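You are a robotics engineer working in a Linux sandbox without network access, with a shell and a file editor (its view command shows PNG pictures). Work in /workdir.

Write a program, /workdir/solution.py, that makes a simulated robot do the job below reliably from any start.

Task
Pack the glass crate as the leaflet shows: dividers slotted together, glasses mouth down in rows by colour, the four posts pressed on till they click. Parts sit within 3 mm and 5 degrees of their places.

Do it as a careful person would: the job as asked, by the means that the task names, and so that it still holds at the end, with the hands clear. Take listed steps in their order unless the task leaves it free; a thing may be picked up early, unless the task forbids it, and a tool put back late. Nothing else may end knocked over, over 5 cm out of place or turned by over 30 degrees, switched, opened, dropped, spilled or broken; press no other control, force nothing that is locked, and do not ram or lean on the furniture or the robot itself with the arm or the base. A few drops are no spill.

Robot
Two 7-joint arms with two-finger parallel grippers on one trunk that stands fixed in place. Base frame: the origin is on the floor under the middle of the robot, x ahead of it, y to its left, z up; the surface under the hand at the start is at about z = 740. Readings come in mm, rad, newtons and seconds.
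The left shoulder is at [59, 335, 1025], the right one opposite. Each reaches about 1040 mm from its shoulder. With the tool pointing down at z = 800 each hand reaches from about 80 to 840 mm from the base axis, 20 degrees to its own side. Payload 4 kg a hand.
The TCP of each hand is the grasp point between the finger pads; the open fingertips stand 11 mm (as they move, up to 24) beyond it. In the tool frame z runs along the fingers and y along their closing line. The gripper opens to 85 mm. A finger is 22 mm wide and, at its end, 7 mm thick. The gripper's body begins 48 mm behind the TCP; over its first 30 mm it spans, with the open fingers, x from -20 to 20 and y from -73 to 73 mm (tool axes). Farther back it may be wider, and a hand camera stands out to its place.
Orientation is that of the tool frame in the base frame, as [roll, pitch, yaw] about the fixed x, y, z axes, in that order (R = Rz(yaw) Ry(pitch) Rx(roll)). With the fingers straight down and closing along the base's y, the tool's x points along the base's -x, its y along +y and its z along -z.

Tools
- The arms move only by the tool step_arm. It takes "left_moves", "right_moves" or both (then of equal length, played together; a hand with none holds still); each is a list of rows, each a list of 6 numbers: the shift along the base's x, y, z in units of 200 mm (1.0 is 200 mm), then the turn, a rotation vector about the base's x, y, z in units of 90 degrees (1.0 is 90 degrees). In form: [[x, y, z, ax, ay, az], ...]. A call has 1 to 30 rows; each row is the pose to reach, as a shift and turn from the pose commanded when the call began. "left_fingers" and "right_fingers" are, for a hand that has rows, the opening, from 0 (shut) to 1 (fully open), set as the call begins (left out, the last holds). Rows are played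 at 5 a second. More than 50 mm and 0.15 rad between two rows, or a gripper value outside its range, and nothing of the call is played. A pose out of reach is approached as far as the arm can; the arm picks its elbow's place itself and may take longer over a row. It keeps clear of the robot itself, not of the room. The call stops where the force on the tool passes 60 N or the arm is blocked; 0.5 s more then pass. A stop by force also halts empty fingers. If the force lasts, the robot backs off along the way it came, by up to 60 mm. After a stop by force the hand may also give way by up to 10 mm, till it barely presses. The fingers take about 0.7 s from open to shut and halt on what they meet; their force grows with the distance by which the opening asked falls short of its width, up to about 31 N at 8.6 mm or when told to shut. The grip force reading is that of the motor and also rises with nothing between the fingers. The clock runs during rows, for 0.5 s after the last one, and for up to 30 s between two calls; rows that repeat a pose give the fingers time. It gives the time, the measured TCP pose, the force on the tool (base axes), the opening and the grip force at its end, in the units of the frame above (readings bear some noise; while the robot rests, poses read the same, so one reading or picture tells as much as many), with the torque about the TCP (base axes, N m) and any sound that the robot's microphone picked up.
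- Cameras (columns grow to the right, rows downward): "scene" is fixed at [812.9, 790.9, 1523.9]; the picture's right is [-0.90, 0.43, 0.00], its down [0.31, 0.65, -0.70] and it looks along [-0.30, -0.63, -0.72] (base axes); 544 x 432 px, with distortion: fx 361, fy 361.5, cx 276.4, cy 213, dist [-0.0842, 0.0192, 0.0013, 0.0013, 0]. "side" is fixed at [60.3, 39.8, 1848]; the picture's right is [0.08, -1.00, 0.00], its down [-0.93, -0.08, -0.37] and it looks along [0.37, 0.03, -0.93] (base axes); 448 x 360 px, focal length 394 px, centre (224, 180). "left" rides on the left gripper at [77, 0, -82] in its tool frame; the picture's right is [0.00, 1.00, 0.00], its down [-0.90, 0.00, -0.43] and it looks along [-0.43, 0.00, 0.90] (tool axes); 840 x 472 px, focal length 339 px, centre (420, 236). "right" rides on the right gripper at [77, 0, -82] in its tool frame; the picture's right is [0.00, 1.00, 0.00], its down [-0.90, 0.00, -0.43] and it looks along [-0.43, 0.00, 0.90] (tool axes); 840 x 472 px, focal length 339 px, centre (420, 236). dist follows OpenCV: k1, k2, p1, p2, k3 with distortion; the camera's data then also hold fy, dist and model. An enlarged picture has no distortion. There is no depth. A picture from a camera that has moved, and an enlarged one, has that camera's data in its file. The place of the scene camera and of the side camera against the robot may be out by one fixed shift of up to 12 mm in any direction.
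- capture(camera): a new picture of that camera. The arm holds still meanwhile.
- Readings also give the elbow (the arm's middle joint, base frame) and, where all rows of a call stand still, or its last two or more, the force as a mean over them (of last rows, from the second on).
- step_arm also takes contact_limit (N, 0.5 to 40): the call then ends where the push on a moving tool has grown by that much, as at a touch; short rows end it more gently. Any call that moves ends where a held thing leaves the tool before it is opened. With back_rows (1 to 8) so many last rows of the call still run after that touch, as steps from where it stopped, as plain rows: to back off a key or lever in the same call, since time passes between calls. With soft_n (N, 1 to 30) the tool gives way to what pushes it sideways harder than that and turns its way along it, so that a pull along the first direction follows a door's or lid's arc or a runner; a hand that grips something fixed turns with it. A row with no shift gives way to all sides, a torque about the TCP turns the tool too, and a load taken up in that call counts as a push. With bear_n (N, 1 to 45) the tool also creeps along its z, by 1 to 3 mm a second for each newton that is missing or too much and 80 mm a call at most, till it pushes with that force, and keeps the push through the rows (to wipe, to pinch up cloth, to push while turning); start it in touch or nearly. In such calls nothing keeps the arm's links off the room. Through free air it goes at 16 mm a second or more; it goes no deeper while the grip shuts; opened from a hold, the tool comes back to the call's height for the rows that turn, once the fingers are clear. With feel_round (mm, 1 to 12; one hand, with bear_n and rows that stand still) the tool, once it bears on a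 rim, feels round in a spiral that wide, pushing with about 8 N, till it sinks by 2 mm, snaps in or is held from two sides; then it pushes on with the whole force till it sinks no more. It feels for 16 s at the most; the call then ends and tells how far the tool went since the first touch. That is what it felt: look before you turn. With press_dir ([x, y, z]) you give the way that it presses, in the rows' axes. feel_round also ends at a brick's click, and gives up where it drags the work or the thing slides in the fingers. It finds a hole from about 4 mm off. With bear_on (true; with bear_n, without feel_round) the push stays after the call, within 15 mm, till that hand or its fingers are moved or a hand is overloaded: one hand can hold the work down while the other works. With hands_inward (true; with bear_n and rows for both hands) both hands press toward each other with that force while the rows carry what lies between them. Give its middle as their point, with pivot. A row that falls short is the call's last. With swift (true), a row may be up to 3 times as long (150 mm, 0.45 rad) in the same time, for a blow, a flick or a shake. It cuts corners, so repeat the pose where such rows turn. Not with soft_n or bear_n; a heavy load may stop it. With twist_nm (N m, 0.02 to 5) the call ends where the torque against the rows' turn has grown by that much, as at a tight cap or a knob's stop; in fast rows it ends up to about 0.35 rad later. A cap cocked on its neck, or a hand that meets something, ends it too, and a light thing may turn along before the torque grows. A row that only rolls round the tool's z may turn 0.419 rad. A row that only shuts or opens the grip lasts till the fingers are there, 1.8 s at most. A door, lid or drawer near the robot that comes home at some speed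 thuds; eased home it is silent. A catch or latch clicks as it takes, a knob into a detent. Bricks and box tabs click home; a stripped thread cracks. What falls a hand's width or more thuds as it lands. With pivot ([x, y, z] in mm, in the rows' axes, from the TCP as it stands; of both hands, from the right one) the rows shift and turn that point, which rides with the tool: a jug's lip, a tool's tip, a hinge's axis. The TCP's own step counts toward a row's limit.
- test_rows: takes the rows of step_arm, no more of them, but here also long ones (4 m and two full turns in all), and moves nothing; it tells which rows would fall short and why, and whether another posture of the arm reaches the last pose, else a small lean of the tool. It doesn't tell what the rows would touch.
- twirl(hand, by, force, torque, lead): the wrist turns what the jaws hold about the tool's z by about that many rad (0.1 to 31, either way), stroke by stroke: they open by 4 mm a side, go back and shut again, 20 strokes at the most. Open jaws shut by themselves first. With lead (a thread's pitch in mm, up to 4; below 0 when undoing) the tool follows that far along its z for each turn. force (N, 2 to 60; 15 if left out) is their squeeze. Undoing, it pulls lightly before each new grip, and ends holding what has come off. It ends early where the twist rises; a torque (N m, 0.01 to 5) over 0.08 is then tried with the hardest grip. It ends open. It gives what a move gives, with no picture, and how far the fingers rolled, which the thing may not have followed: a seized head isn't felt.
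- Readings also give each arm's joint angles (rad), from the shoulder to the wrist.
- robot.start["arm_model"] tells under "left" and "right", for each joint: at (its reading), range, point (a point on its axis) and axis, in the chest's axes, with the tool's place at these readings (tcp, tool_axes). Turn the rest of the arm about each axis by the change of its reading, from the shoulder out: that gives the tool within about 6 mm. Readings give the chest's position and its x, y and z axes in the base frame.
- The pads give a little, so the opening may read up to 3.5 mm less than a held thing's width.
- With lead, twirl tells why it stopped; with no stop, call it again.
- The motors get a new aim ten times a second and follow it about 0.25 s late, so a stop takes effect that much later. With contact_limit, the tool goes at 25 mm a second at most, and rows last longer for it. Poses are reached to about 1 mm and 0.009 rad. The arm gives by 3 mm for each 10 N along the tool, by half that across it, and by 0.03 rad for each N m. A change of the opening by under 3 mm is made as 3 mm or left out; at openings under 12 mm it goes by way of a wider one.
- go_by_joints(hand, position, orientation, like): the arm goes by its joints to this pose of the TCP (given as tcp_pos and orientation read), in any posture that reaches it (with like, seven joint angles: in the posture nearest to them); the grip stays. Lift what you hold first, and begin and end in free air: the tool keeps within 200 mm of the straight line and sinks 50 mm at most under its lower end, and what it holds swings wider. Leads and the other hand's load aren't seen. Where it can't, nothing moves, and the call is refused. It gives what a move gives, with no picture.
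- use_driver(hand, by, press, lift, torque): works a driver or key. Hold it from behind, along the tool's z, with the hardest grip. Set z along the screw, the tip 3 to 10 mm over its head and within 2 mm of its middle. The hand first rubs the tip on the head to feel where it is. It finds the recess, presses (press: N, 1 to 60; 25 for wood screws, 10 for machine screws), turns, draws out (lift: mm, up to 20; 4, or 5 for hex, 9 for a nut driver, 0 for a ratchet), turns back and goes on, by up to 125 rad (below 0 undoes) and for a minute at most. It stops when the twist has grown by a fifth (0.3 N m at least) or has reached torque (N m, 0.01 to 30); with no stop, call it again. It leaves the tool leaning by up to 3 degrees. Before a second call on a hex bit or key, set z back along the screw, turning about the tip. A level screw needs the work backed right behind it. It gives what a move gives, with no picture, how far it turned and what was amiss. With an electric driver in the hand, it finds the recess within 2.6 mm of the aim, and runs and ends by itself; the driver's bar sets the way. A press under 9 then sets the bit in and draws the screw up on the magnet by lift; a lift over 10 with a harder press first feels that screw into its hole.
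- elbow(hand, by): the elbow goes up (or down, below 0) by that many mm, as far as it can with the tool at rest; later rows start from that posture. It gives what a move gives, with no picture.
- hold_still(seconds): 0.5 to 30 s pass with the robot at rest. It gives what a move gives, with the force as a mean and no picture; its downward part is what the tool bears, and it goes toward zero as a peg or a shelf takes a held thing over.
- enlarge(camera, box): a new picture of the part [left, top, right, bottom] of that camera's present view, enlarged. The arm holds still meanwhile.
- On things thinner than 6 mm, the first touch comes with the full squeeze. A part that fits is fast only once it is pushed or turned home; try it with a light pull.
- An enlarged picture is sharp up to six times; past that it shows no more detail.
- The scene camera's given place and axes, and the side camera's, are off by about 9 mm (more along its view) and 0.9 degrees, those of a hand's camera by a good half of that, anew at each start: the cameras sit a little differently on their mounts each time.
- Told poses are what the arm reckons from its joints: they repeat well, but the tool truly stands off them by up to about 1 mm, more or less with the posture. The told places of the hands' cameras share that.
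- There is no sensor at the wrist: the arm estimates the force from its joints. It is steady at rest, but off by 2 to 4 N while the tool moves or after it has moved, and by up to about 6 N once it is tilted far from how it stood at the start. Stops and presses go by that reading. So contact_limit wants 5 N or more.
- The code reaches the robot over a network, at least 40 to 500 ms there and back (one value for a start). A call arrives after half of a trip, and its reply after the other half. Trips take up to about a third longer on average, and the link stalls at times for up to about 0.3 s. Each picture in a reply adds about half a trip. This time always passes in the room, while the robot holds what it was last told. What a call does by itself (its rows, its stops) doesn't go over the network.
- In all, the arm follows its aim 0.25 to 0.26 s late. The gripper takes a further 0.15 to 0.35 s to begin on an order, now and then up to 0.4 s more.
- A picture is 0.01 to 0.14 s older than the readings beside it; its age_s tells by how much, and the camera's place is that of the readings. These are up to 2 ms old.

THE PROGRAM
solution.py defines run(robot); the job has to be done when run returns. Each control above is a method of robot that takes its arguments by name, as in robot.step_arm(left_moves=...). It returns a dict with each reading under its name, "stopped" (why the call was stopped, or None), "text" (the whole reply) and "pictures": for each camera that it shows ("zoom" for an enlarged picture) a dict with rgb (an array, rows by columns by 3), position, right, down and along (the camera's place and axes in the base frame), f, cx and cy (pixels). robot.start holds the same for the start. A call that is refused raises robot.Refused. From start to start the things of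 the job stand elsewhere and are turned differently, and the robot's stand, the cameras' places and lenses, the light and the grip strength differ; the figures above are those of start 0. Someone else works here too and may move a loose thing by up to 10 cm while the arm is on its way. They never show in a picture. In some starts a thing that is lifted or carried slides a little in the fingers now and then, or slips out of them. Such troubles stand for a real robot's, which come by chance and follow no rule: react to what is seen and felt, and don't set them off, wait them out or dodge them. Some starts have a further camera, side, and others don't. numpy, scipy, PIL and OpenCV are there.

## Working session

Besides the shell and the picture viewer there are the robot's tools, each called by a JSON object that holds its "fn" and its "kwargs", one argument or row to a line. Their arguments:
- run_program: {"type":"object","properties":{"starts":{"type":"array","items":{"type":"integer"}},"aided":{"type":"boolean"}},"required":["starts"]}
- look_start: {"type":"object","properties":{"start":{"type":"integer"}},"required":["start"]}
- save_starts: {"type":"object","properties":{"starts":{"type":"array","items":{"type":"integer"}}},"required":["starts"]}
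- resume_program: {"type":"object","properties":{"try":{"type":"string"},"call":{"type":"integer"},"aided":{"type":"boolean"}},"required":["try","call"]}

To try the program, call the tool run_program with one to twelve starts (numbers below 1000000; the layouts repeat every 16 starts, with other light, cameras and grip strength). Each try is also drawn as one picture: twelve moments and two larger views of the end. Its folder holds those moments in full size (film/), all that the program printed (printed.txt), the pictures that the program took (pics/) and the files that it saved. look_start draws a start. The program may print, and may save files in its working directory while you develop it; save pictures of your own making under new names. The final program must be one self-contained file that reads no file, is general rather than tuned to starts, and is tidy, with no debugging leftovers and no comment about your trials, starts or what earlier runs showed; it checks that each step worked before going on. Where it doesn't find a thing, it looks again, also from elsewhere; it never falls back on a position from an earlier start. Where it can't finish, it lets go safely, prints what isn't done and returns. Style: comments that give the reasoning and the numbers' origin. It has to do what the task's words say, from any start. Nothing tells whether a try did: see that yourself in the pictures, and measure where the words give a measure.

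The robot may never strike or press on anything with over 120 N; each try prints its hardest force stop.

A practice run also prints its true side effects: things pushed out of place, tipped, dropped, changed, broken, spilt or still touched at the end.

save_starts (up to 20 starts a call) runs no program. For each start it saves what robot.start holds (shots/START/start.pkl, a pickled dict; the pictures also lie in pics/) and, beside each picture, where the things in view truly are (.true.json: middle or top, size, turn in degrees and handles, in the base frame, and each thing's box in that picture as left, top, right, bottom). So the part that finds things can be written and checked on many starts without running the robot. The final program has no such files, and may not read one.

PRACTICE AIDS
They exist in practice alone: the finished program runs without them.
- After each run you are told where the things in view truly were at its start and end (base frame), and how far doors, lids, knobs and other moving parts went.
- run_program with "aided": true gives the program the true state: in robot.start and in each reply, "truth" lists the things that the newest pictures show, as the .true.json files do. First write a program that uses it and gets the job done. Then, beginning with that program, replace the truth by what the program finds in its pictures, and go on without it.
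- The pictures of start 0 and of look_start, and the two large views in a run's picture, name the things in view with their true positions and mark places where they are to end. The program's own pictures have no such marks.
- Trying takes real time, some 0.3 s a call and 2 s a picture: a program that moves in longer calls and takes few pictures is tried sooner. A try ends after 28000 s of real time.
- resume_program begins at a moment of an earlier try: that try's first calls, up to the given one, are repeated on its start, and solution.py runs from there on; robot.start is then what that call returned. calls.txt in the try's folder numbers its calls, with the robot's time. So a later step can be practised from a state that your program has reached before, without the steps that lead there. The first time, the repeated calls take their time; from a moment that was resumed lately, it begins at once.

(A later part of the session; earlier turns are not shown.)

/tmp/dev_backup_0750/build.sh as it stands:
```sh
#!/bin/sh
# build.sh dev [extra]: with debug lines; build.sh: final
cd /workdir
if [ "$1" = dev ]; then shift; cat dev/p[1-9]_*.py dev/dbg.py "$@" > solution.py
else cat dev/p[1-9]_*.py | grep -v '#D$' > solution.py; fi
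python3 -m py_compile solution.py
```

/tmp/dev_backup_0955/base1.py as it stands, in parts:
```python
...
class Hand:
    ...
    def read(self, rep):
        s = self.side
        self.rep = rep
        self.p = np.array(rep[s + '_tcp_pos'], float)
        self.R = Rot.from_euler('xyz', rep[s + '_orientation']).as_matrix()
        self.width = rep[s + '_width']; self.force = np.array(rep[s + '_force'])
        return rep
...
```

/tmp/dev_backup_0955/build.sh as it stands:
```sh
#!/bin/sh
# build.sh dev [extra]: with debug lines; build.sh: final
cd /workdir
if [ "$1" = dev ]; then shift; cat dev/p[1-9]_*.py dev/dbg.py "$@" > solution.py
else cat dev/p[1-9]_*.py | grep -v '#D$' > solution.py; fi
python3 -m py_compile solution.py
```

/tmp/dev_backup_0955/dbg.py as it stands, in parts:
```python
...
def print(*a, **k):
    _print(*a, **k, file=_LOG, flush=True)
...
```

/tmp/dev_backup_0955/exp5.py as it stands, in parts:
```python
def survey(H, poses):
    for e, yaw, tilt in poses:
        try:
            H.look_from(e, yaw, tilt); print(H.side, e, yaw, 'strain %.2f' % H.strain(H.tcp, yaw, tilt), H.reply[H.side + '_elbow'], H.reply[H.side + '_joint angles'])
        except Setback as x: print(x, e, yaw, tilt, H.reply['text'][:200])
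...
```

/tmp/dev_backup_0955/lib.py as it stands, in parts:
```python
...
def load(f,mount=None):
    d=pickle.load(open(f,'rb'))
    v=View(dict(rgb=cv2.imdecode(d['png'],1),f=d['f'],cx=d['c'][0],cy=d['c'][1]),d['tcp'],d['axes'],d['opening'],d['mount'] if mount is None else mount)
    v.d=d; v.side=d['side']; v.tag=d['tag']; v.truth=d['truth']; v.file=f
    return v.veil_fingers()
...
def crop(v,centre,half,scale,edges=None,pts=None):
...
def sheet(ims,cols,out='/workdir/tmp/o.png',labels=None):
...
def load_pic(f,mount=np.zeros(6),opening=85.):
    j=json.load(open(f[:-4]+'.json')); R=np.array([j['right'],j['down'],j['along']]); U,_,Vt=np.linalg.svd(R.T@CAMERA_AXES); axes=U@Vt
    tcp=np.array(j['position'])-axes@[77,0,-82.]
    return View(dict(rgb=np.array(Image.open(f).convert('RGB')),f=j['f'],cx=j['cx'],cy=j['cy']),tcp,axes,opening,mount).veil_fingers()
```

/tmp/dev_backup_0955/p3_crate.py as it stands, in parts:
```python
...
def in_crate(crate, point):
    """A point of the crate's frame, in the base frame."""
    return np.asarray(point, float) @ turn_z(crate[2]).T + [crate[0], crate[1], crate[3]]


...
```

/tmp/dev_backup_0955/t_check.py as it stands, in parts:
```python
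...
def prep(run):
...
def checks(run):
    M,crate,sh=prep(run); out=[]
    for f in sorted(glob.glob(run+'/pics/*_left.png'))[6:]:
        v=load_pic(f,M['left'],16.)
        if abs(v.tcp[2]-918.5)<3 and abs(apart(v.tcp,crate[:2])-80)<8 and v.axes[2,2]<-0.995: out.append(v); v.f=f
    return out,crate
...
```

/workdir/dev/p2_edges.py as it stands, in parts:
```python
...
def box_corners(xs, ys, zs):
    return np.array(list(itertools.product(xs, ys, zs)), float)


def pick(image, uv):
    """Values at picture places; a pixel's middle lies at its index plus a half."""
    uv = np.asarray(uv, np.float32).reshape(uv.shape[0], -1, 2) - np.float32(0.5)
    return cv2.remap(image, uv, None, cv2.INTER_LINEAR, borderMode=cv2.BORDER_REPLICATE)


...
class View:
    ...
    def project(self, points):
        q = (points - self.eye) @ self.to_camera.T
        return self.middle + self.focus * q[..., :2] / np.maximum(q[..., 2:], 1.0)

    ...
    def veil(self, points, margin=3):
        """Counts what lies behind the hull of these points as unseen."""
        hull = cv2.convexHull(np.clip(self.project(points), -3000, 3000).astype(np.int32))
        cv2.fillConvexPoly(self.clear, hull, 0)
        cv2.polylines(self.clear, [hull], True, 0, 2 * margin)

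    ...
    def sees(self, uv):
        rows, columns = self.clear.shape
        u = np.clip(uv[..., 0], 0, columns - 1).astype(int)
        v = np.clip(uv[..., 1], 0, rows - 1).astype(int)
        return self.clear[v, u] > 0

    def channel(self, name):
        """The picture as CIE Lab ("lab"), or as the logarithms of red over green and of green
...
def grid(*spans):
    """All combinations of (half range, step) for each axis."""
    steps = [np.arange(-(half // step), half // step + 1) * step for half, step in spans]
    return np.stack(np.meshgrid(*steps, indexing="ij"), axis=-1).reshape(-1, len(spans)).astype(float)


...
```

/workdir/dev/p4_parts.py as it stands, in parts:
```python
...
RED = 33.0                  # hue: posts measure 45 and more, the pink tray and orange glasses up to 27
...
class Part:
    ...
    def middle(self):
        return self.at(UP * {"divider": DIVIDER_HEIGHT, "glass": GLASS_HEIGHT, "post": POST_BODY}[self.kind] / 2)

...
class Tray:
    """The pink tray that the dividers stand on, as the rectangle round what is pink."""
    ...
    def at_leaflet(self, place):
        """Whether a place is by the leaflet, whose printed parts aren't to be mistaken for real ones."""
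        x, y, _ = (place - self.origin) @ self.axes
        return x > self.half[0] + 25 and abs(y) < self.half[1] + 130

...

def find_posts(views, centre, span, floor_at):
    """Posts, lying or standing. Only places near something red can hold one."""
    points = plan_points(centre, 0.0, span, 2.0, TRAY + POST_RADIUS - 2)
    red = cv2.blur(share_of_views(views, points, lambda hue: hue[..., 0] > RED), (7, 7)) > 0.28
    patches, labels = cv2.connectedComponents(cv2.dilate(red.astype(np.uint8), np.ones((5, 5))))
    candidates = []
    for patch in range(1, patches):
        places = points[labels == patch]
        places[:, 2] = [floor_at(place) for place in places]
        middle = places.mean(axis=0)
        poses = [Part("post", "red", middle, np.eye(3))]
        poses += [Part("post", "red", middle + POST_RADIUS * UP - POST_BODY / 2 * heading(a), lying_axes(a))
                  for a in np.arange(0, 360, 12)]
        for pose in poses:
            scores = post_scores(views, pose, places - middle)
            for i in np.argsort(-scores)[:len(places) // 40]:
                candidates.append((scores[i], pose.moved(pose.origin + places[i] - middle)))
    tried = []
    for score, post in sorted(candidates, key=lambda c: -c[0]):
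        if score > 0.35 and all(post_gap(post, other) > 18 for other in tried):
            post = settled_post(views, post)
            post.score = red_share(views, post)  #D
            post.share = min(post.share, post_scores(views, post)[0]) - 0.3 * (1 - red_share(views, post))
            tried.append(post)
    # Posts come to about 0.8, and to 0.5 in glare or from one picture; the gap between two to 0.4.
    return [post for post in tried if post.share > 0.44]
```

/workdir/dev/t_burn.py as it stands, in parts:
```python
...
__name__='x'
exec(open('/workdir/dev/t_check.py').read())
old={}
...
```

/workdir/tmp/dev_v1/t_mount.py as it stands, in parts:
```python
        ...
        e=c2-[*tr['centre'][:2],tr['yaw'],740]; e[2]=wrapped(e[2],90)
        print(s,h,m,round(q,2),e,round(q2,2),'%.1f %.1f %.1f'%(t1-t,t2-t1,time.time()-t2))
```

```bash
cd /workdir && cat dev/p9_job.py
```

```text
# ---------------------------------------------------------------------------
# The job
# ---------------------------------------------------------------------------
# Over its place a part is first held high enough to clear all that is in the crate, then just
# over what it has to enter.
LOOK_HEIGHT = {"divider": 74.0, "glass": 72.0, "post": 32.0}
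ENTRY_HEIGHT = {"divider": 45.0, "glass": 45.0, "post": 16.0}
# How much lower than reckoned the floor is felt for; a divider's height in the hand shows poorly.
OVERTRAVEL = {"divider": 20.0, "glass": 3.0}
OPEN_TO_LEAVE = {"divider": 12.0, "glass": 7.0, "post": 8.0}        # more than the part's width
LEAST_SHARE = {"divider": 0.5, "glass": 0.33, "post": 0.5}          # of its edges, for a part to count as seen
DETOUR = {PACK: 0.0, SHIFT: 2.4, PASS: 3.0}
# A post that was taken lying has to be packed with the tool leaning by 46 degrees. Where that
# would cost more than this, it is stood up and taken again from above.
STANDING_UP = 1.5
MEETING_HEIGHT = 960.0      # a level hand's camera hangs 103 mm lower, and clears the packed crate
TRIES = 6


class NoRoom(Setback):
    """There is nowhere to put down what a hand holds."""


class Mistaken(Setback):
    """A part isn't as it seemed from afar. That has been noted, so there is no need to search."""


class Job(Scene):
    def __init__(self, robot):
        super().__init__(robot)
        self.failed = []        # poses (TCP, axes) that didn't work
        self.unheard = []       # the places of posts that are on their pegs, but haven't clicked

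    @property
    def clicks(self):
        return self.left.clicks + self.right.clicks

    # ----- choosing how -----
    def pose_cost(self, hand, tcp, axes, openings, obstacles):
        """0 for a pose that is easy and has room all round; from about 3 on it is likely to fail."""
        strain = max(hand.strain(tcp, axes), hand.strain(np.r_[tcp[:2], TRAVEL_HEIGHT], axes))
        if strain > 2:
            return 99.0
        over_floor = hand_skin(tcp, axes, max(openings))[2:, ..., 2].min() - TRAY       # all but the fingers
        room = min(over_floor, *(hand_clearance(tcp, axes, opening, obstacles) for opening in openings))
        failures = sum(1 + 2 * (np.trace(axes.T @ other_axes) > 2.8)                    # within 25 degrees
                       for other, other_axes in self.failed if np.linalg.norm(tcp - other) < 30)
        return 6 * strain ** 2 + max(0.0, 8 - room) ** 2 / 25 + 6 * max(0.0, 0.5 - room) + failures

    def grasp_cost(self, hand, grasp, obstacles):
        return (self.pose_cost(hand, grasp.tcp, grasp.axes, (grasp.width, grasp.width + grasp.play), obstacles)
                + grasp.lean / 60 + 2 / grasp.play + DETOUR[grasp.use] + grasp.width / 60 * (grasp.use == SHIFT))

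    def packing_options(self, hand, grasp, held, place):
        """Pairs of cost and yaw for putting a part that is held like this into its place."""
        target = self.in_place(place)
        obstacles = self.obstacles(target.origin, but=grasp.part)
        deepest = target.origin - 3 * UP * (place.kind == "post")          # the pads give under the press
        yaws = bearing(target.axes[:, 0]) + np.arange(0, 360, 180 if place.kind == "divider" else 15)
        openings = [grasp.width + OPEN_TO_LEAVE[place.kind]]
        return [(self.pose_cost(hand, *pose_for(held, deepest, yaw), openings, obstacles), yaw) for yaw in yaws]

    def grasp_options(self, hand, parts, place=None, use=None):
        """Pairs of cost and (hand, grasp) for taking one of these parts, and for packing it there."""
        options, packing = [], {}
        for part in parts:
            obstacles = self.obstacles(part.middle, but=part)
            # What lies in the crate is in the way of all else; a doubtful find may be false.
            urgency = 8.0 * self.over_crate(part) - 4 * max(0.0, SURE_SHARE - part.share)
            grasps = grasps_of(part, use)
            holds = [tuple(np.round(grasp.held.origin)) if place and grasp.use == PACK else None for grasp in grasps]
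            for hold, grasp in zip(holds, grasps):
                if hold and hold not in packing:
                    packing[hold] = min(self.packing_options(hand, grasp, grasp.held, place))[0]
                    if grasp.lying_post:
                        packing[hold] = min(packing[hold], STANDING_UP)
            later = min((packing[hold] for hold in holds if hold), default=0.0)         # for one that is taken twice
            options += [(self.grasp_cost(hand, grasp, obstacles) + packing.get(hold, later) - urgency, (hand, grasp))
                        for hold, grasp in zip(holds, grasps)]
        return options

    def choose(self, place):
        """The hand and the grasp by which a part gets to this place most easily."""
        parts = [part for part in self.loose if part.name == place.name]
        hand = self.hand_for(place.kind)
        options = self.grasp_options(hand, parts, place)
        if any(self.hand_near(part.middle) is not hand for part in parts):
            options += [(cost + 1, choice) for cost, choice in self.grasp_options(self.other(hand), parts, place)]
        if not options:
            raise Setback(f"no {place.name} was found that can be taken")
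        hand, grasp = cheapest(options)
        print('chose', grasp.part.name, grasp.part.middle.round(), hand.side, grasp.use, 'yaw %.0f lean %.0f w %.0f+%.0f cost %.2f' % (stand_of(grasp.axes)[0], grasp.lean, grasp.width, grasp.play, min(o[0] for o in options)), np.round(grasp.point), 't', hand.reply['time_s'])  #D
        return hand, grasp

    # ----- taking and putting down -----
    def take(self, hand, grasp):
        """Looks at the part again from just above, since it may have been moved, and takes it."""
        part, closing = grasp.part, grasp.axes[:, 1]
        up = unit(UP - closing[2] * closing)            # along the pads
        # Where a search has found it again after a failure, a poorer picture has to do.
        again = any(np.linalg.norm(tcp - grasp.tcp) < 70 for tcp, _ in self.failed)
        self.make_way(hand)
        self.failed.append((grasp.tcp, grasp.axes))     # until it has worked
        self.trouble = part.middle
        hand.travel(grasp.tcp + 50 * up, grasp.axes, grasp.width + grasp.play)
        for _ in range(3):
            # A picture that was aimed well off may show a divider's far end only, which
            # leaves its length and its height mixed up.
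            expected = grasp.part.moved(np.r_[grasp.part.origin[:2], part.origin[2]])
            view = hand.look()
            seen = seen_closely(view, expected)
            print('   refind', seen.origin - part.origin, round(seen.share, 2))  #D
            if seen.share < LEAST_SHARE[part.kind] * (0.7 if again else 1.0):
                raise Setback(f"the {part.name} isn't where it was")
            if seen.kind == "post" and bore_shade([view], seen.end_for_end()) < 0.55:
                part.origin, part.axes = seen.end_for_end().origin, seen.end_for_end().axes
                self.failed.pop()
                raise Mistaken("the post lies the other way round")
            grasp = grasp.on(seen)
            hand.pose_at(grasp.tcp + 50 * up, grasp.axes)
            if np.linalg.norm(seen.middle - expected.middle) < 7:
                break
        met = hand.feel(grasp.tcp + 10 * up * grasp.to_floor - hand.tcp, step=5.0)
        if grasp.to_floor and not met and hand.feel(grasp.tcp - hand.tcp, 6.0, 1.5):
            # The tips are aimed 3 mm under the part; they reach farther as they close.
            met = (hand.tcp - grasp.tcp) @ up > 5.5
            print('   floor', hand.tcp - grasp.tcp, hand.force)  #D
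            hand.shift(1.2 * up, 2.0)
        if met:
            raise Setback(f"the fingers met something on their way to the {part.name}")
        hand.close_on(grasp)
        self.failed.pop()
        self.trouble = None
        self.loose.remove(part)
        self.stands += [seen.origin] if seen.kind == "glass" and seen.lean < 1 else []
        hand.shift(20 * up, 10.0)
        hand.rise()

    def rests_for(self, grasp):
        """Poses in which a part that is held by this grasp could be put down: behind the crate, in a
        holder or before the crate, where a glass stood, or on the tray that the dividers have left."""
        part, yaw = grasp.part, wrapped(self.crate[2], 90)
        if grasp.use == PACK or grasp.use == SHIFT and part.kind == "divider":
            part = part.moved(part.origin, np.eye(3))
        spots = [(np.r_[self.crate[:2], TABLE] + far * heading(yaw), yaw + 90) for far in (160, -145)]
        if part.kind == "divider":
            spots += [(holder.origin, bearing(holder.axes[:, 0])) for holder in self.holders if part.lean < 1]
        else:
            on_tray = [self.tray.origin + x * self.tray.axes[:, 0] for x in (-60, -20, 20, 60) if part.kind == "post"]
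            spots = spots[:1] + [(spot, 0) for spot in self.stands + on_tray]
        part = part.within(np.r_[part.middle[:2], part.skin()[:, 2].min()], turn_z(bearing(part.axes[:, 0])))
        return [part.out_of(spot, turn_z(yaw + turn)) for spot, yaw in spots
                for turn in range(0, 360, 180 if part.kind == "divider" else 30)]

    def set_aside(self, hand):
        """Puts the held part down on a free spot, so that it is easy to take from there, and returns it."""
        options = []
        for rest in self.rests_for(hand.grasp):
            grasp, obstacles = hand.grasp.on(rest), self.obstacles(rest.middle)
            room = np.linalg.norm(obstacles - rest.middle, axis=1).min(initial=45.0)
            cost = self.pose_cost(hand, grasp.tcp, grasp.axes, [grasp.width + 10], obstacles) + (45 - room) / 4
            if cost < 12 and grasp.lean < 60 and not self.over_crate(rest):
                retaking = min([9.0] + [self.grasp_cost(hand, g, obstacles) for g in grasps_of(rest, PACK)[:3]])
                options.append((cost + retaking, grasp))
        if not options:
            raise NoRoom(f"the {hand.side} hand reaches no free spot for the {hand.held.name}")
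        grasp = cheapest(options)
        self.make_way(hand)
        hand.travel(grasp.tcp + 50 * UP, grasp.axes)
        hand.pose_at(grasp.tcp + 50 * UP, grasp.axes)
        hand.feel(-38 * UP, step=5.0)
        # A part that hangs askew touches early, and turns in the fingers as they go on.
        for _ in range(4):
            height = hand.tcp[2]
            hand.feel((grasp.tcp[2] - 2 - height) * UP, 6.0, 1.5)
            if hand.tcp[2] > height - 3 or hand.tcp[2] < grasp.tcp[2] + 2:
                break
        print('   laid', grasp.part.middle, hand.tcp - grasp.tcp, hand.force)  #D
        part = hand.let_go(10)
        part.share, self.trouble = 1.0, part.middle
        self.loose.append(part)
        return part

    def look_in_hand(self, hand):
        """A picture that tells how the part lies in the fingers, and in which it is then veiled.
        A part slides the way that is down, now or when it was lifted."""
        view = hand.look()
        downs = [-hand.axes[2], -hand.grasp.axes[2]]
        held = seen_in_hand(view, hand.held, downs[:1 + (angle_between(*downs) > 20)])
        print('   held', held.middle - hand.held.middle, 'tilt %.1f' % (upright_tilt(held) - upright_tilt(hand.held)), round(held.share, 2), 'w', hand.opening)  #D
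        if held.share > (0.4 if np.linalg.norm(held.middle - hand.held.middle) < 4 else 0.6):
            hand.held = held
        if held.kind == "glass" and hand.grasp.use == PACK:
            colour = glass_colour([view], hand.carried)
            if colour not in (None, held.colour):
                hand.held.colour = hand.grasp.part.colour = colour
                raise Setback(f"the glass in the hand is {colour}")
        view.veil(hand.carried.skin())
        return view

    # ----- from hand to hand, for a part that doesn't stand as it is to be packed -----
    def meeting(self, giver, taker):
        """The giver's pose (TCP, axes) and the taker's grasp that suit both arms best. Each arm
        stays on its own side, and they meet beside the crate where they can."""
        held, across = giver.held, unit(SHOULDER[taker.side] - SHOULDER[giver.side])
        skin = hand_skin(np.zeros(3), np.eye(3), giver.grasp.width + giver.grasp.play, 4).reshape(-1, 3)
        widest = max(grasp.play for grasp in grasps_of(held, PACK, 180))
        takes = [((30 - hand_clearance(g.tcp, g.axes, g.width + g.play, skin, 30.0)) ** 2 / 150, g)
                 for g in grasps_of(held, PACK, 180) if g.play == widest]
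        gives = []
        for aside in (-220, 0, 220):
            spot = np.array([430.0, self.crate[1] + aside, MEETING_HEIGHT])
            obstacles = self.obstacles(spot)
            obstacles = obstacles[obstacles[:, 2] > MEETING_HEIGHT - 130]
            for lean, swing, yaw in itertools.product((10, 30, 45, 60, 75, 88), (0, -30, 30, -60, 60), range(0, 360, 30)):
                axes = turned_by(lean * heading(bearing(across) + swing - 90)) @ tool_axes(yaw)
                tcp = spot - axes @ held.middle
                cost = max(self.pose_cost(giver, place, axes, [giver.grasp.width], obstacles)
                           for place in (tcp, tcp - 80 * across - 60 * axes[:, 2]))
                gives.append((cost + 0.8 * (aside == 0) + lean / 200 + axes[0, 2] ** 2, tcp, axes, obstacles))
        gives.sort(key=lambda give: give[0])
        best = (12.0, None)
        for (cost, tcp, axes, obstacles), (crowding, grasp) in itertools.product(gives, takes):
            along = axes @ grasp.axes[:, 2]
            if cost + crowding < best[0] and along[2] < 0.04 and along @ across < 0.1:
                grasp = grasp.on(held.out_of(tcp, axes))
                taking = max(self.pose_cost(taker, grasp.tcp - back * along, grasp.axes, [grasp.width], obstacles)
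                             for back in (0, 130))
                total = cost + crowding + taking + grasp.lean / 200 + along[0] ** 2
                best = min(best, (total, (tcp, axes, grasp)), key=lambda option: option[0])
        if best[1] is None:
            raise Setback(f"the hands can't pass the {held.name} as it is held")
        print('   meeting %.2f' % best[0], best[1][0], best[1][1][:, 2], best[1][2].tcp, best[1][2].axes[:, 2])  #D
        return best[1]

    def hand_over(self, giver):
        """Passes the held part to the other hand, which it returns."""
        taker = self.other(giver)
        self.look_in_hand(giver)
        tcp, axes, grasp = self.meeting(giver, taker)
        along, own_side = grasp.axes[:, 2], 80 * unit(SHOULDER[giver.side] * [0, 1, 0])
        self.make_way(giver)
        self.failed += [(tcp, axes), (grasp.tcp, grasp.axes)]
        giver.rise(MEETING_HEIGHT - 20)
        giver.park()
        taker.rise(grasp.tcp[2] - 130 * along[2])
        taker.go(grasp.tcp - 130 * along, grasp.axes, grasp.width + grasp.play)
        try:
            giver.go(tcp + own_side, axes)
            giver.pose_at(tcp, axes)
            self.look_in_hand(giver)
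            grasp = grasp.on(giver.carried)
            taker.go(grasp.tcp - 50 * along, grasp.axes, rest=2)
            seen = seen_in_air(taker.look(), giver.carried, giver.axes)
            print('   in air', (seen.middle - giver.carried.middle) @ grasp.axes, angle_between(seen.axes[:, 2], giver.carried.axes[:, 2]), round(seen.share, 2))  #D
            grasp = grasp.on(seen) if seen.share > 0.4 else grasp
            taker.pose_at(grasp.tcp - 50 * grasp.axes[:, 2], grasp.axes)
            if taker.feel(grasp.tcp - taker.tcp, step=4.0):
                raise Setback(f"the {taker.side} hand met something on its way to the {grasp.part.name}")
            taker.close_on(grasp)
            giver.let_go(giver.grasp.play, -60 * giver.axes[:, 2])
            del self.failed[-2:]
        finally:
            taker.shift(-120 * taker.axes[:, 2], 20.0)
            giver.shift(own_side, 20.0)
        giver.park()
        return taker

    # ----- packing -----
    def fetch(self, place):
        """Takes a part for this place and returns the hand. Where a fallen one lies hemmed in, what
        leaves the fingers no room is moved away first."""
        for _ in range(3):
            hand, grasp = self.choose(place)
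            rooms = [(hand_clearance(grasp.tcp, grasp.axes, grasp.width + grasp.play, part.skin()), part)
                     for part in self.loose if part.name != place.name]
            room, nearest = min(rooms, key=lambda pair: pair[0], default=(15.0, None))
            options = self.grasp_options(hand, [nearest]) if room < 0.5 else []
            if all(cost > 12 for cost, _ in options):
                break
            print('   clearing', nearest.name, nearest.middle, room)  #D
            self.take(*cheapest(options))
            self.set_aside(hand)
        self.take(hand, grasp)
        return hand

    def take_anew(self, hand, place):
        options = self.grasp_options(hand, [self.set_aside(hand)], place, PACK)
        if not options:
            raise Setback(f"the {place.name} didn't come to rest so that it can be packed")
        self.take(*cheapest(options))

    def regrasp(self, hand, place):
        """Returns the hand that holds this one's part, once it is held the way it can be packed."""
        if hand.grasp.use == PASS:
            return self.hand_over(hand)
        if hand.grasp.use == SHIFT:
            self.take_anew(hand, place)
        if hand.grasp.lying_post and min(self.packing_options(hand, hand.grasp, hand.held, place))[0] > STANDING_UP:
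            self.take_anew(hand, place)
        return hand

    def aim(self, hand, place, yaw):
        """Carries the held part over its place. From a picture of both it works out the hand's
        pose with the part in its place."""
        kind = place.kind
        tcp, axes = pose_for(hand.held, self.in_place(place).origin, yaw)
        # A divider is drawn back so that the far wall shows, a post so that its peg does.
        aside = {"divider": -35.0, "glass": 0.0, "post": 14.0 if upright_tilt(hand.held) > -25 else -22.0}[kind]
        hand.travel(tcp + LOOK_HEIGHT[kind] * UP + aside * heading(yaw), axes)
        view = self.look_in_hand(hand)
        if kind == "post":
            peg, share = fit_peg(view, self.crate, place.origin)
            print('   peg', peg - self.in_place(place).origin, round(share, 2))  #D
            if share < self.crate_share:
                self.crate_lost(hand)
            target = place.moved(peg)
        else:
            target = self.in_place(place, self.crate_in(hand, view))
        if kind == "divider":
            yaw += wrapped(bearing(target.axes[:, 0]) - bearing(axes @ hand.held.axes[:, 0]), 180)
        return pose_for(hand.held, np.r_[target.origin[:2], self.in_place(place).origin[2]], yaw)

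    def press_on(self, hand, seat, pushes):
        """Presses a post down with these forces in turn, till it clicks; `seat` is the TCP's height
        then. Off by a millimetre, a post stops on the peg's top, 10 mm over its seat, or on the
        taper below that. Force would wedge it there, so it is first moved round under a light push."""
        clicks = hand.clicks
        hand.feel((seat - hand.tcp[2] - 8) * UP, step=1.5)
        print('   touched', hand.tcp[2] - seat, hand.force)  #D
        for push in pushes:
            if hand.clicks == clicks and hand.tcp[2] - seat > 2.5:
                hand.feel_round(4 if hand.tcp[2] - seat > 8.5 else 2, 20)
                print('   felt round', hand.tcp[2] - seat, hand.force)  #D
            if hand.clicks == clicks:
                hand.press(push)
                print('   pressed', hand.tcp[2] - seat, hand.force)  #D

    def press_from_above(self, place):
        """Presses a post that is on its peg with the shut fingertips, harder than a grip can:
        push fits go home with 30 N at most. Far out the tool has to lean, and presses with the
        tips' lower edge. Returns the hand."""
        top, options = self.in_place(place).at(POST_HEIGHT * UP), []
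        for hand, (tilt, edge) in itertools.product(self.hands, ((0, 0), (-15, -9), (-30, -9))):
            axes = tool_axes(hand.middle_yaw(top), tilt)
            seat = top - axes @ (edge, 0, fingertip(0))
            options.append((self.pose_cost(hand, seat, axes, [0], np.zeros((0, 3))) - tilt / 20, (hand, seat, axes)))
        hand, seat, axes = cheapest(options)
        self.make_way(hand)
        hand.travel(seat + 20 * UP, axes, 0.0)
        hand.pose_at(seat + 20 * UP, axes)
        self.press_on(hand, seat[2], (25, 35))
        print('   pressed top', hand.side, np.linalg.norm(hand.lean).round(), hand.tcp - seat, hand.force)  #D
        if hand.tcp[2] < seat[2] - 12:          # the bare peg is 31 mm lower
            raise Setback("the post isn't on its peg")
        hand.shift(30 * UP, 10.0)
        return hand

    def lower_in(self, hand, place, yaw):
        """One attempt to bring the held part into its place, where it is then let go. Caught on a
        wall or a divider it stops 18 mm or more too high; a little less is a slide in the fingers."""
        kind, clicks = place.kind, hand.clicks
        tcp, axes = self.aim(hand, place, yaw)
        hand.pose_at(tcp + LOOK_HEIGHT[kind] * UP, axes)
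        if hand.feel((ENTRY_HEIGHT[kind] - LOOK_HEIGHT[kind]) * UP, step=5.0):
            return False
        hand.pose_at(tcp + ENTRY_HEIGHT[kind] * UP, axes)
        print('   aimed', hand.tcp - tcp)  #D
        if kind == "post":
            self.press_on(hand, tcp[2], (20, 27))       # about 15 N do; from 28 N on it slides in the fingers
        else:
            hand.feel((tcp[2] - hand.tcp[2] - OVERTRAVEL[kind]) * UP)
        print('   lowered', hand.tcp - tcp, hand.force)  #D
        # A post that has come down its peg sticks there; pulling it off would lift the crate.
        if hand.clicks == clicks and hand.tcp[2] - tcp[2] > (4 if kind == "post" else 12):
            return False
        self.trouble = hand.tcp         # until the part has been seen in its place
        hand.let_go(OPEN_TO_LEAVE[kind])
        return True

    def insert(self, hand, place):
        for _ in range(3):
            self.make_way(hand)
            options = self.packing_options(hand, hand.grasp, hand.held, place)
            yaw = cheapest(options)
            print('   place yaw %.0f cost %.2f' % (yaw, min(options)[0]))  #D
            try:
                if self.lower_in(hand, place, yaw):
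                    return
                print(f"The {place.name} didn't go in.")
                if place.kind == "divider":         # caught at one end it has turned in the fingers
                    break
            except OutOfReach as setback:
                print(f"Setback: {setback}.")
                self.failed.append(pose_for(hand.held or hand.grasp.held, self.in_place(place).origin, yaw))
                if not hand.held:
                    raise
            hand.shift(45 * UP, 10.0)
        raise Setback(f"the {place.name} wouldn't go in")

    def check(self, hand, place):
        """Looks whether the part sits in its place. A divider's height shows only from the side."""
        hand.rise()
        if place.kind == "divider":
            middle = in_crate(self.crate, -2.5 * place.origin * [1, 1, 0])
            hand.go(np.r_[middle[:2], TRAVEL_HEIGHT + 20], tool_axes(hand.yaw), rest=2)
        view = hand.look()
        target = self.in_place(place, None if place.kind == "post" else self.crate_in(hand, view))
        seen = seen_in_place([view], target)
        print('   check', (seen.middle - target.middle) @ target.axes, '%.1f deg' % angle_between(seen.axes[:, 2], UP), round(seen.share, 2))  #D
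        if seen.share < (SEATED_SHARE if place.kind == "divider" else 0.35) or not sits_in(seen, target):
            raise Setback(f"the {place.name} isn't seen in its place")

    def pack(self, place):
        for hand in self.hands:
            if hand.held and hand.held.name != place.name:
                self.set_aside(hand)
        hand = next((hand for hand in self.hands if hand.held), None)
        if not hand and (place.kind not in self.searched or all(part.name != place.name for part in self.loose)):
            self.search(place)
        if place in self.packed:
            return
        target, clicks = self.in_place(place), self.clicks
        on_peg = [part for part in self.loose if part.kind == "post" == place.kind and apart(part.middle, target.middle) < 6]
        if on_peg and not hand:
            self.loose.remove(on_peg[0])
        else:
            hand = self.regrasp(hand or self.fetch(place), place)
            self.insert(hand, place)
        if place.kind != "post":
            self.check(hand, place)
        elif self.clicks == clicks:
            hand = self.press_from_above(place)
            if self.clicks == clicks:
                self.check(hand, place)
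                self.unheard.append(place)
        self.trouble = None
        self.packed.append(place)

    def inspect(self, tolerance):
        """Looks the packed glasses over from two sides, as they have play in their cells and later
        work may have shifted them. One that is off by more than `tolerance` is to be packed anew."""
        hand, sights = self.right, {place: [] for place in self.packed if place.kind == "glass"}
        self.make_way(hand)
        for side in (-60, 60):
            view = hand.look_at(self.crate, 250, hand.middle_yaw(in_crate(self.crate, UP)) + side, 70)
            crate = self.crate_in(hand, view)
            for place, seen in sights.items():
                seen.append(seen_in_place([view], self.in_place(place, crate)))
                seen[-1].origin -= self.in_place(place, crate).origin
        for place, seen in sights.items():
            off = np.average([s.origin for s in seen], axis=0, weights=[s.share ** 2 + 1e-3 for s in seen])
            print('inspect', place.name, off @ turn_z(self.crate[2]), [(s.origin[:2].round(1).tolist(), round(s.share, 2)) for s in seen])  #D
            if np.hypot(*off[:2]) > tolerance:
                self.packed.remove(place)
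                self.loose.append(self.in_place(place).moved(self.in_place(place).origin + off))
                self.loose[-1].share = 1.0

    def recover(self):
        """After a setback both hands go up, and what they hold is put down to be taken anew."""
        for hand in self.hands:
            hand.back_off()
        for hand in self.hands:
            if hand.held:
                with contextlib.suppress(NoRoom):       # it is then tried again as it is held
                    self.set_aside(hand)

    def persist(self, step, *arguments):
        for tries in range(TRIES):
            try:
                if tries:
                    self.recover()
                return step(*arguments)
            except Setback as setback:
                print(f"Setback: {setback}.")
                if not isinstance(setback, Mistaken):
                    self.searched.clear()
                if isinstance(setback, Dropped):
                    self.trouble = setback.place
        raise Setback(f"a step failed {TRIES} times over")

    def do(self):
        """Packs up to the last glass and then up to the last post, each time till all sits well.
        Of the 3 mm allowed, the pictures' own error takes some."""
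        self.persist(self.prepare)
        for kinds, tolerances in ((("divider", "glass"), (2.2, 2.6, None)), (("glass", "post"), (2.6, 2.8, None))):
            for tolerance in tolerances:
                waiting = [place for place in self.places if place.kind in kinds and place not in self.packed]
                for place in waiting:
                    if place not in self.packed:
                        self.persist(self.pack, place)
                if waiting and tolerance:
                    self.persist(self.inspect, tolerance)
        # A post that was wedged on its peg has had time to settle.
        for place in 2 * self.unheard:
            clicks = self.clicks
            if place in self.unheard:
                self.persist(self.press_from_above, place)
            if self.clicks > clicks:
                self.unheard.remove(place)

    def leave(self):
        """Takes the hands clear. What one still holds is set aside, or else lowered till it rests."""
        for hand in self.hands:
            with contextlib.suppress(Setback):
                hand.back_off()
                if hand.held:
                    self.set_aside(hand)
            with contextlib.suppress(Setback):
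                if hand.held:
                    hand.feel((TABLE - hand.tcp[2]) * UP, 6.0)
                    hand.let_go(10)
                hand.park()


def run(robot):
    job = Job(robot)
    try:
        job.do()
    except Setback as setback:
        print(f"Giving up: {setback}.")
    job.leave()
    undone = ([f"{place.name} not packed" for place in job.places if place not in job.packed]
              + [f"{place.name} not heard to click" for place in job.unheard])
    print("Not done: " + ", ".join(undone) + "." if undone else "The crate is packed.")
```

```bash
cd /workdir && grep -n "post" runs/033_start22022/log.txt | head -20; cat > tmp/a.py <<'E'
exec(open('/workdir/dev/lib.py').read())
fs=sorted(glob.glob('runs/033_start22022/w*survey.pkl'))
vs=[load(f) for f in fs]
L=[v for v in vs if v.side=='left'][-4:]
print([(t['name'],t['centre']) for t in L[0].truth if 'post' in t['name']])
P=np.array([347,410,759.])
ims=[crop(v,(340,370,759),(90,70),3.4) for v in L]
sheet(ims,2)
for v in L:
    pts=P+grid((6,3),(6,3),(0.1,1))
    uv=v.project(pts); print(v.sees(uv).mean(),np.median(pick(v.channel('hue'),uv)[:,0],0),np.median(pick(v.rgb,uv)[:,0],0))
E
python3 tmp/a.py
```

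```text
169:outlook post [450. 350.] 1 missing ['red']
170:   doubting red post [326. 325. 756.] lean 0 0.55
171:   found red post [326. 325. 765.] lean 1 z [ 0.02 -0.    1.  ] 0.95
172:   found red post [348. 286. 758.] lean 89 z [0.62 0.78 0.01] 0.81
173:outlook post [436. -60.] 0 missing ['red']
174:outlook post [ 570. -230.] 0 missing ['red']
175:chose red post [326. 325. 765.] left pack it yaw -75 lean 15 w 22+10 cost 1.91 [ 0.  0. 14.] t 689.8
186:chose red post [348. 286. 758.] left pack it yaw -129 lean 39 w 22+10 cost 1.40 [ 1  0 20] t 746.6
199:outlook post [450. 350.] 0 missing ['red']
200:outlook post [436. -60.] 0 missing ['red']
201:outlook post [ 570. -230.] 0 missing ['red']
202:Setback: no red post was found that can be taken.
203:outlook post [450. 350.] 0 missing ['red']
204:outlook post [436. -60.] 0 missing ['red']
205:outlook post [ 570. -230.] 0 missing ['red']
206:Setback: no red post was found that can be taken.
207:outlook post [450. 350.] 0 missing ['red']
208:outlook post [436. -60.] 0 missing ['red']
209:outlook post [ 570. -230.] 0 missing ['red']
210:Setback: no red post was found that can be taken.
[('stacking post', [347.0, 410.0, 759.0]), ('stacking post', [335.0, 51.0, 808.0])]
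1.0 [30.93  7.18] [255. 133. 114.]
1.0 [10.08  6.73] [255. 209. 184.]
1.0 [8.47 6.07] [255. 216. 189.]
1.0 [0.18 5.25] [255. 255. 229.]
```

View /workdir/tmp/o.png

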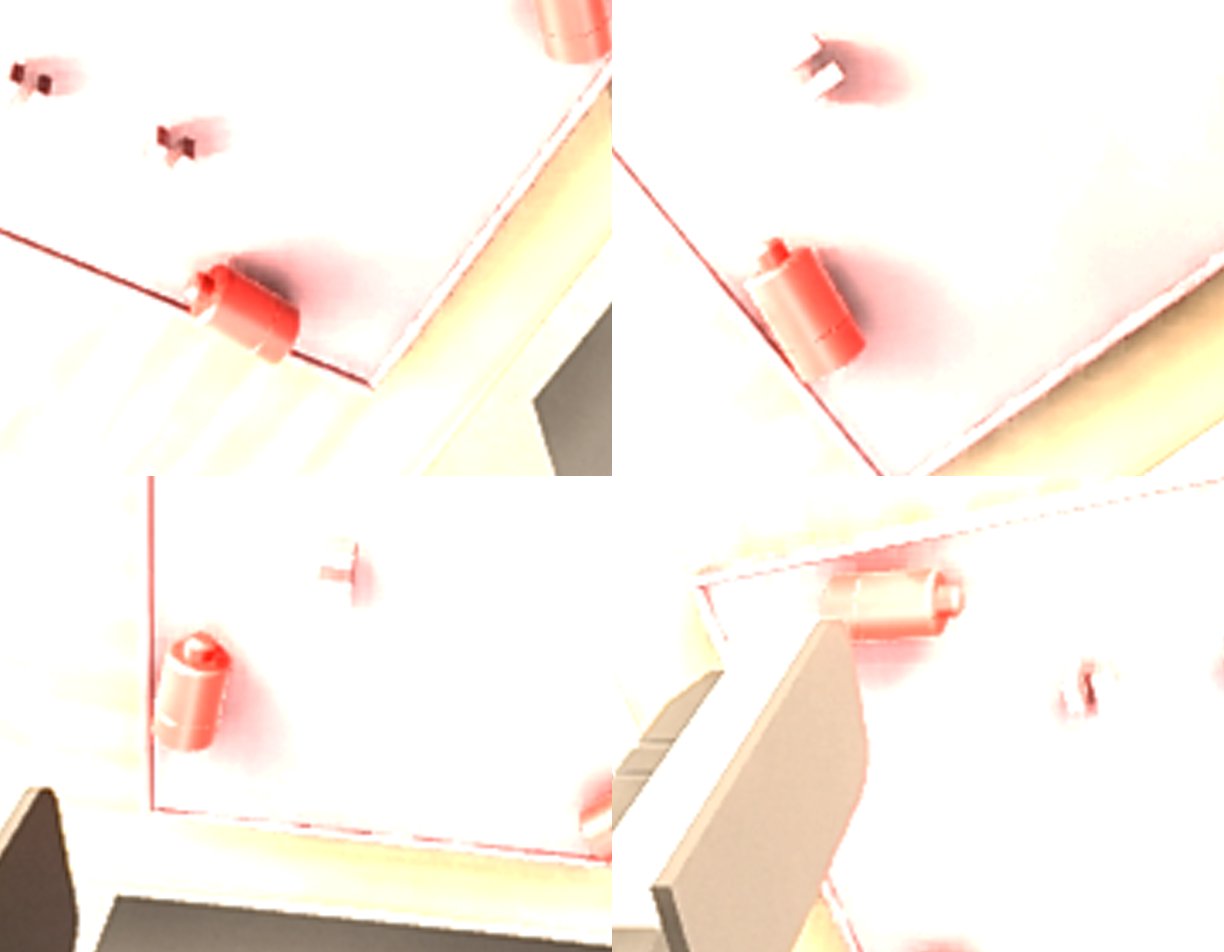

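```bash
cd /workdir && cat > dev/t_burn2.py <<'E'
import sys
__name__='x'
exec(open('/workdir/dev/t_check.py').read())
src=open('/workdir/dev/p4_parts.py').read()
fp=src[src.index('def find_posts'):]
g={}
def variant(l):
    g=dict(globals()); exec(fp.replace('hue[..., 0] > RED)','hue[..., 0] > RED, lenient=%s)'%l),g); return g['find_posts']
F=[variant(False),variant(True)]
def both(vs,crate,name):
    for v in vs: v.veil(in_crate(crate, box_corners((-116, 116), (-116, 116), (0, 50))))
    t=Tray(vs,(450.,350.),330.); res=[];T=[]
    for f in F:
        t0=time.process_time(); ps=f(vs,(450.,350.),330.,t.floor_at); T.append(time.process_time()-t0)
        ps=[p for p in ps if not t.at_leaflet(p.middle)]
        ps.sort(key=lambda p:p.middle[1])
        res.append(' '.join('%.0f,%.0f:%.0f'%(*p.middle[:2],100*p.share) for p in ps))
    print(name,'%.1f %.1f'%tuple(T),res[0],'|',res[1] if res[0]!=res[1] else '=',flush=True)
k=int(sys.argv[1])
if k==0:
  for run,crate in (('033_start22022',[435,-60,-3,740.]),('033_start13013',[417,114,5,740.]),('033_start27027',[517,10,1,740.])):
    vs=[load(f) for f in sorted(glob.glob(f'runs/{run}/w*survey.pkl'))[:4]]
    both(vs,np.array(crate),run)
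EYES=np.array([(500,130,1080),(400,340,1080),(580,340,1080),(500,560,1080)],float)
for run in sorted(glob.glob('/workdir/runs/02[5689]_start*'))[k::2]:
    M,crate,sh=prep(run)
    fs=sorted(glob.glob(run+'/pics/*_left.png'))[6:13]
    vs=[v for v in (load_pic(f,M['left']) for f in fs) if np.linalg.norm(EYES-v.eye,axis=1).min()<20][:4]
    if len(vs)==4 and '8008' not in run: both(vs,crate,run[14:])
E
(OMP_NUM_THREADS=1 python3 dev/t_burn2.py 0 > tmp/b3a.txt 2>&1 &) ; OMP_NUM_THREADS=1 timeout 540 python3 dev/t_burn2.py 1 > tmp/b3b.txt 2>&1; sleep 30; cat tmp/b3a.txt tmp/b3b.txt
```

```text
033_start22022 3.2 3.8 350,286:50 327,325:63 | =
033_start13013 3.7 4.8 311,296:76 352,393:69 331,447:63 398,573:49 | =
033_start27027 4.2 4.5 438,293:70 413,309:74 440,352:68 410,445:73 | =
025_start200 4.2 4.0 384,144:82 512,244:85 493,324:83 486,361:75 | =
025_start202 4.4 4.4 338,409:83 349,447:83 273,511:82 320,560:80 | =
025_start204 3.7 3.8 297,206:84 265,271:84 290,331:79 222,364:87 | =
025_start206 4.2 4.6 289,128:74 276,173:87 358,276:85 318,374:78 | =
025_start208 5.1 4.9 280,246:84 322,342:84 376,360:86 395,428:77 | =
025_start210 4.5 4.3 366,270:87 457,327:86 410,345:85 344,512:86 | =
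026_start212 4.4 4.3 441,230:81 414,327:82 451,420:83 438,501:69 | =
026_start214 3.5 4.0 330,266:64 350,285:78 327,324:82 344,409:81 | =
026_start216 4.0 4.1 386,142:80 515,243:80 496,323:82 489,359:70 | =
026_start218 3.3 3.0 337,409:77 349,446:76 273,510:62 320,560:47 | =
026_start220 3.8 4.0 298,205:87 266,270:85 292,330:82 223,363:88 | =
026_start222 4.0 4.2 292,128:64 278,173:81 360,276:84 320,374:74 | =
028_start224 4.8 4.2 278,247:83 321,344:73 375,361:82 394,430:60 | =
028_start226 4.3 4.5 368,269:87 459,327:87 412,344:81 346,512:86 | =
028_start228 3.5 3.9 442,229:83 414,327:85 452,419:82 439,500:73 | =
028_start230 3.8 3.3 330,267:70 350,287:78 327,326:84 343,411:83 | =
028_start232 3.9 3.8 385,144:86 513,244:83 494,324:81 487,360:73 | =
028_start234 3.4 3.8 338,409:83 349,447:79 274,511:83 320,560:68 | =
029_start1001 4.0 4.1 398,199:80 390,285:85 393,326:86 402,536:76 | =
029_start235 3.6 3.3 359,350:83 382,395:79 390,436:70 352,539:70 | =
029_start237 4.4 4.2 416,321:85 442,379:87 453,456:84 368,520:81 | =
029_start3003 3.9 4.0 358,349:83 381,394:83 388,434:76 350,538:67 | =
029_start5005 3.8 3.7 418,320:75 444,378:78 455,455:78 371,519:73 | =
029_start7007 4.6 4.1 342,215:80 389,307:67 336,331:74 292,472:79 | =
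025_start201 4.4 3.5 395,198:74 388,283:83 390,324:77 401,534:84 | =
025_start203 3.8 4.2 360,349:83 383,394:82 390,435:81 352,537:79 | =
025_start205 5.0 5.3 417,321:83 442,379:85 453,456:83 369,520:65 | =
025_start207 5.4 5.5 343,217:82 390,309:81 337,333:80 294,474:85 | =
025_start209 4.5 4.1 289,123:80 327,185:61 260,277:72 311,335:65 | =
025_start211 4.1 4.2 439,292:79 414,308:83 440,351:82 411,444:86 | =
026_start213 4.4 4.2 311,297:86 352,394:83 331,448:77 398,575:85 | =
026_start215 4.5 4.4 497,284:76 450,332:77 453,402:70 476,445:85 | =
026_start217 4.0 4.0 398,199:70 390,284:80 393,325:74 402,535:75 | =
026_start219 4.2 3.5 358,351:85 381,396:83 387,437:79 350,540:79 | =
026_start221 5.1 5.1 416,320:65 442,377:79 453,454:78 369,519:72 | =
026_start223 4.7 4.3 342,214:83 390,306:78 336,330:83 294,472:80 | =
028_start225 3.9 4.2 292,123:84 329,185:72 263,277:85 313,335:80 | =
028_start227 4.0 4.1 439,294:77 414,310:81 441,353:81 411,446:85 | =
028_start229 4.6 4.1 311,296:84 351,394:83 330,447:85 396,575:74 | =
028_start231 4.1 4.5 498,285:78 451,333:82 454,403:78 478,446:85 | =
028_start233 3.3 3.4 398,197:77 390,282:85 393,323:83 403,534:85 | =
028_start238 4.0 3.4 290,126:66 277,171:87 359,274:85 319,373:75 | =
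029_start2002 4.3 4.3 368,270:87 459,327:86 411,345:78 346,513:87 | =
029_start236 3.2 3.3 295,207:86 264,271:83 289,331:80 220,364:87 | =
029_start239 4.7 4.7 344,215:82 390,307:76 337,331:75 292,472:82 | =
029_start4004 3.8 3.4 440,230:84 412,328:84 450,420:82 436,501:73 | =
029_start6006 3.7 3.6 331,267:72 352,287:76 328,326:82 344,411:84 | =
```

```bash
cd /workdir && for s in 13013 27027; do echo == $s; grep -B5 -A9 "didn't close" runs/033_start$s/log.txt | cut -c1-170; done; sed -n '/def close_on/,/def let_go/p' dev/p6_hand.py
```

```text
== 13013
   crate [ 0.28 -0.25  0.04  0.24] 0.87
   check [-0.97  0.44  0.78] 0.1 deg 0.77
chose orange glass [ 456. -106.  781.] right pack it yaw -150 lean 0 w 46+18 cost 0.43 [ 0.  0. 42.] t 634.0
   refind [ 0.2   0.08 -0.29] 0.69
   gripped 0.0 [-0.16 -0.83  0.25] [-0.8 -0.8  0.3]
Setback: the fingers didn't close on the orange glass.
   found orange glass [ 555. -116.  781.] lean 0 z [-0. -0.  1.] 0.82
   found blue glass [ 418. -185.  781.] lean 0 z [0. 0. 1.] 0.77
   found orange glass [ 388. -105.  781.] lean 0 z [ 0. -0.  1.] 0.73
   found blue glass [ 348. -184.  781.] lean 0 z [0. 0. 1.] 0.61
   found orange glass [ 339. -271.  781.] lean 0 z [0. 0. 1.] 0.64
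   found blue glass [ 538. -292.  781.] lean 0 z [0. 0. 1.] 0.69
outlook glass [ 570. -230.] 6 missing []
chose orange glass [ 388. -105.  781.] right pack it yaw -150 lean 0 w 46+18 cost 0.44 [ 0.  0. 42.] t 699.0
   refind [-0.24 -0.11 -0.15] 0.82
== 27027
   crate [ 0.35 -0.12  0.03  0.49] 0.89
   check [-0.26 -0.57  0.52] 0.1 deg 0.81
chose blue glass [ 420. -303.  781.] right pack it yaw -180 lean 0 w 46+18 cost 0.93 [ 0.  0. 42.] t 666.2
   refind [-0.06 -0.26 -0.02] 0.96
   gripped 0.0 [-0.17 -0.01 -0.2 ] [-2.4  0.9  1.9]
Setback: the fingers didn't close on the blue glass.
   found blue glass [ 441. -224.  781.] lean 0 z [ 0. -0.  1.] 0.78
outlook glass [ 570. -230.] 2 missing []
chose blue glass [ 441. -224.  781.] right pack it yaw -165 lean 0 w 46+18 cost 0.82 [ 0.  0. 42.] t 724.2
   refind [0.22 0.06 0.  ] 0.93
   gripped 47.1 [ 0.14 -0.33 -0.16] [-0.6  0.3  2.3]
   place yaw 225 cost 0.77
   held [-0.08  0.26 -0.28] tilt -0.7 0.77 w 47.1
   crate [ 0.76  0.07 -0.16  0.42] 0.86
   aimed [ 0.75  0.31 44.83]
    def close_on(self, grasp):
        """Shuts the fingers, and checks by their opening that the part is between them."""
        self.grip(0)
        print('   gripped', self.opening, self.tcp - grasp.tcp, self.force)  #D
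        if abs(self.opening - grasp.width) > min(4.0, grasp.width / 2):
            self.grip(grasp.width + grasp.play)
            raise Setback(f"the fingers didn't close on the {grasp.part.name}")
        self.grasp, self.held = grasp, grasp.part.within(self.tcp, self.axes)
        self.held.origin[1] += grasp.held.middle[1] - self.held.middle[1]      # the fingers centre it

    def let_go(self, wider, away=45.0 * UP):
```

```bash
cd /workdir && sh dev/build.sh dev && python3 dev/mock.py 3 0 >/dev/null 2>&1; tail -1 tmp/mock/log.txt; sh dev/build.sh && cp solution.py tmp/final_f.py && echo "D: $(grep -c '#D' solution.py)"; awk 'length>125' solution.py | wc -l; diff tmp/final_e.py solution.py; grep -n "open(\|pickle\|truth\|imwrite\|\.save(" solution.py; python3 -m pyflakes solution.py 2>&1 | head
```

```text
The crate is packed.
D: 0
0
93a94,96
> BURNT = 250                 # above this a colour is at the camera's limit of 255, but for the grain
> 
> 
136c139
<     rgb = np.where(picture["rgb"] > 250, rgb.max(axis=-1, keepdims=True), rgb)
---
>     rgb = np.where(picture["rgb"] > BURNT, rgb.max(axis=-1, keepdims=True), rgb)
224c227,228
<         """For each sample the best edge within `reach` px across it, nearer ones preferred."""
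---
>         """For each sample the best edge within `reach` px across it, nearer ones preferred: its place
>         and normal, whether there is one, and whether one could show, which it can't in burnt-out white."""
237,238c241,243
<         seen = self.sees(uv) & edges[:, 1].any(axis=1)
<         return uv + normal * offset[:, None], normal, seen & (merit[n, best] > 0.9), seen
---
>         seen, good = self.sees(uv) & edges[:, 1].any(axis=1), merit[n, best] > 0.9
>         burnt = (pick(self.rgb, uv)[:, 0] > BURNT).all(axis=1)
>         return uv + normal * offset[:, None], normal, seen & good, seen & (good | ~burnt)
724c729,730
<         pink = share_of_views(views, points, lambda hue: (hue[..., 0] > hue[..., 1] + 7) & (hue[..., 0] < RED))
---
>         pink = share_of_views(views, points, lambda hue: (hue[..., 0] > hue[..., 1] + 7) & (hue[..., 0] < RED),
>                               lenient=True)
753c759
< def share_of_views(views, points, test, least=1):
---
> def share_of_views(views, points, test, least=1, lenient=False):
755c761
<     whose hue there passes the test."""
---
>     whose hue there passes the test. If `lenient`, one whose red is burnt out doesn't count against it."""
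759c765,767
<         passed, count = passed + view.sees(uv) * test(pick(view.channel("hue"), uv)), count + view.sees(uv)
---
>         passes, burnt = test(pick(view.channel("hue"), uv)), pick(view.rgb, uv)[..., 0] > BURNT
>         counts = view.sees(uv) & (passes | ~(burnt & lenient))
>         passed, count = passed + counts * passes, count + counts
python3.13: No module named pyflakes
```

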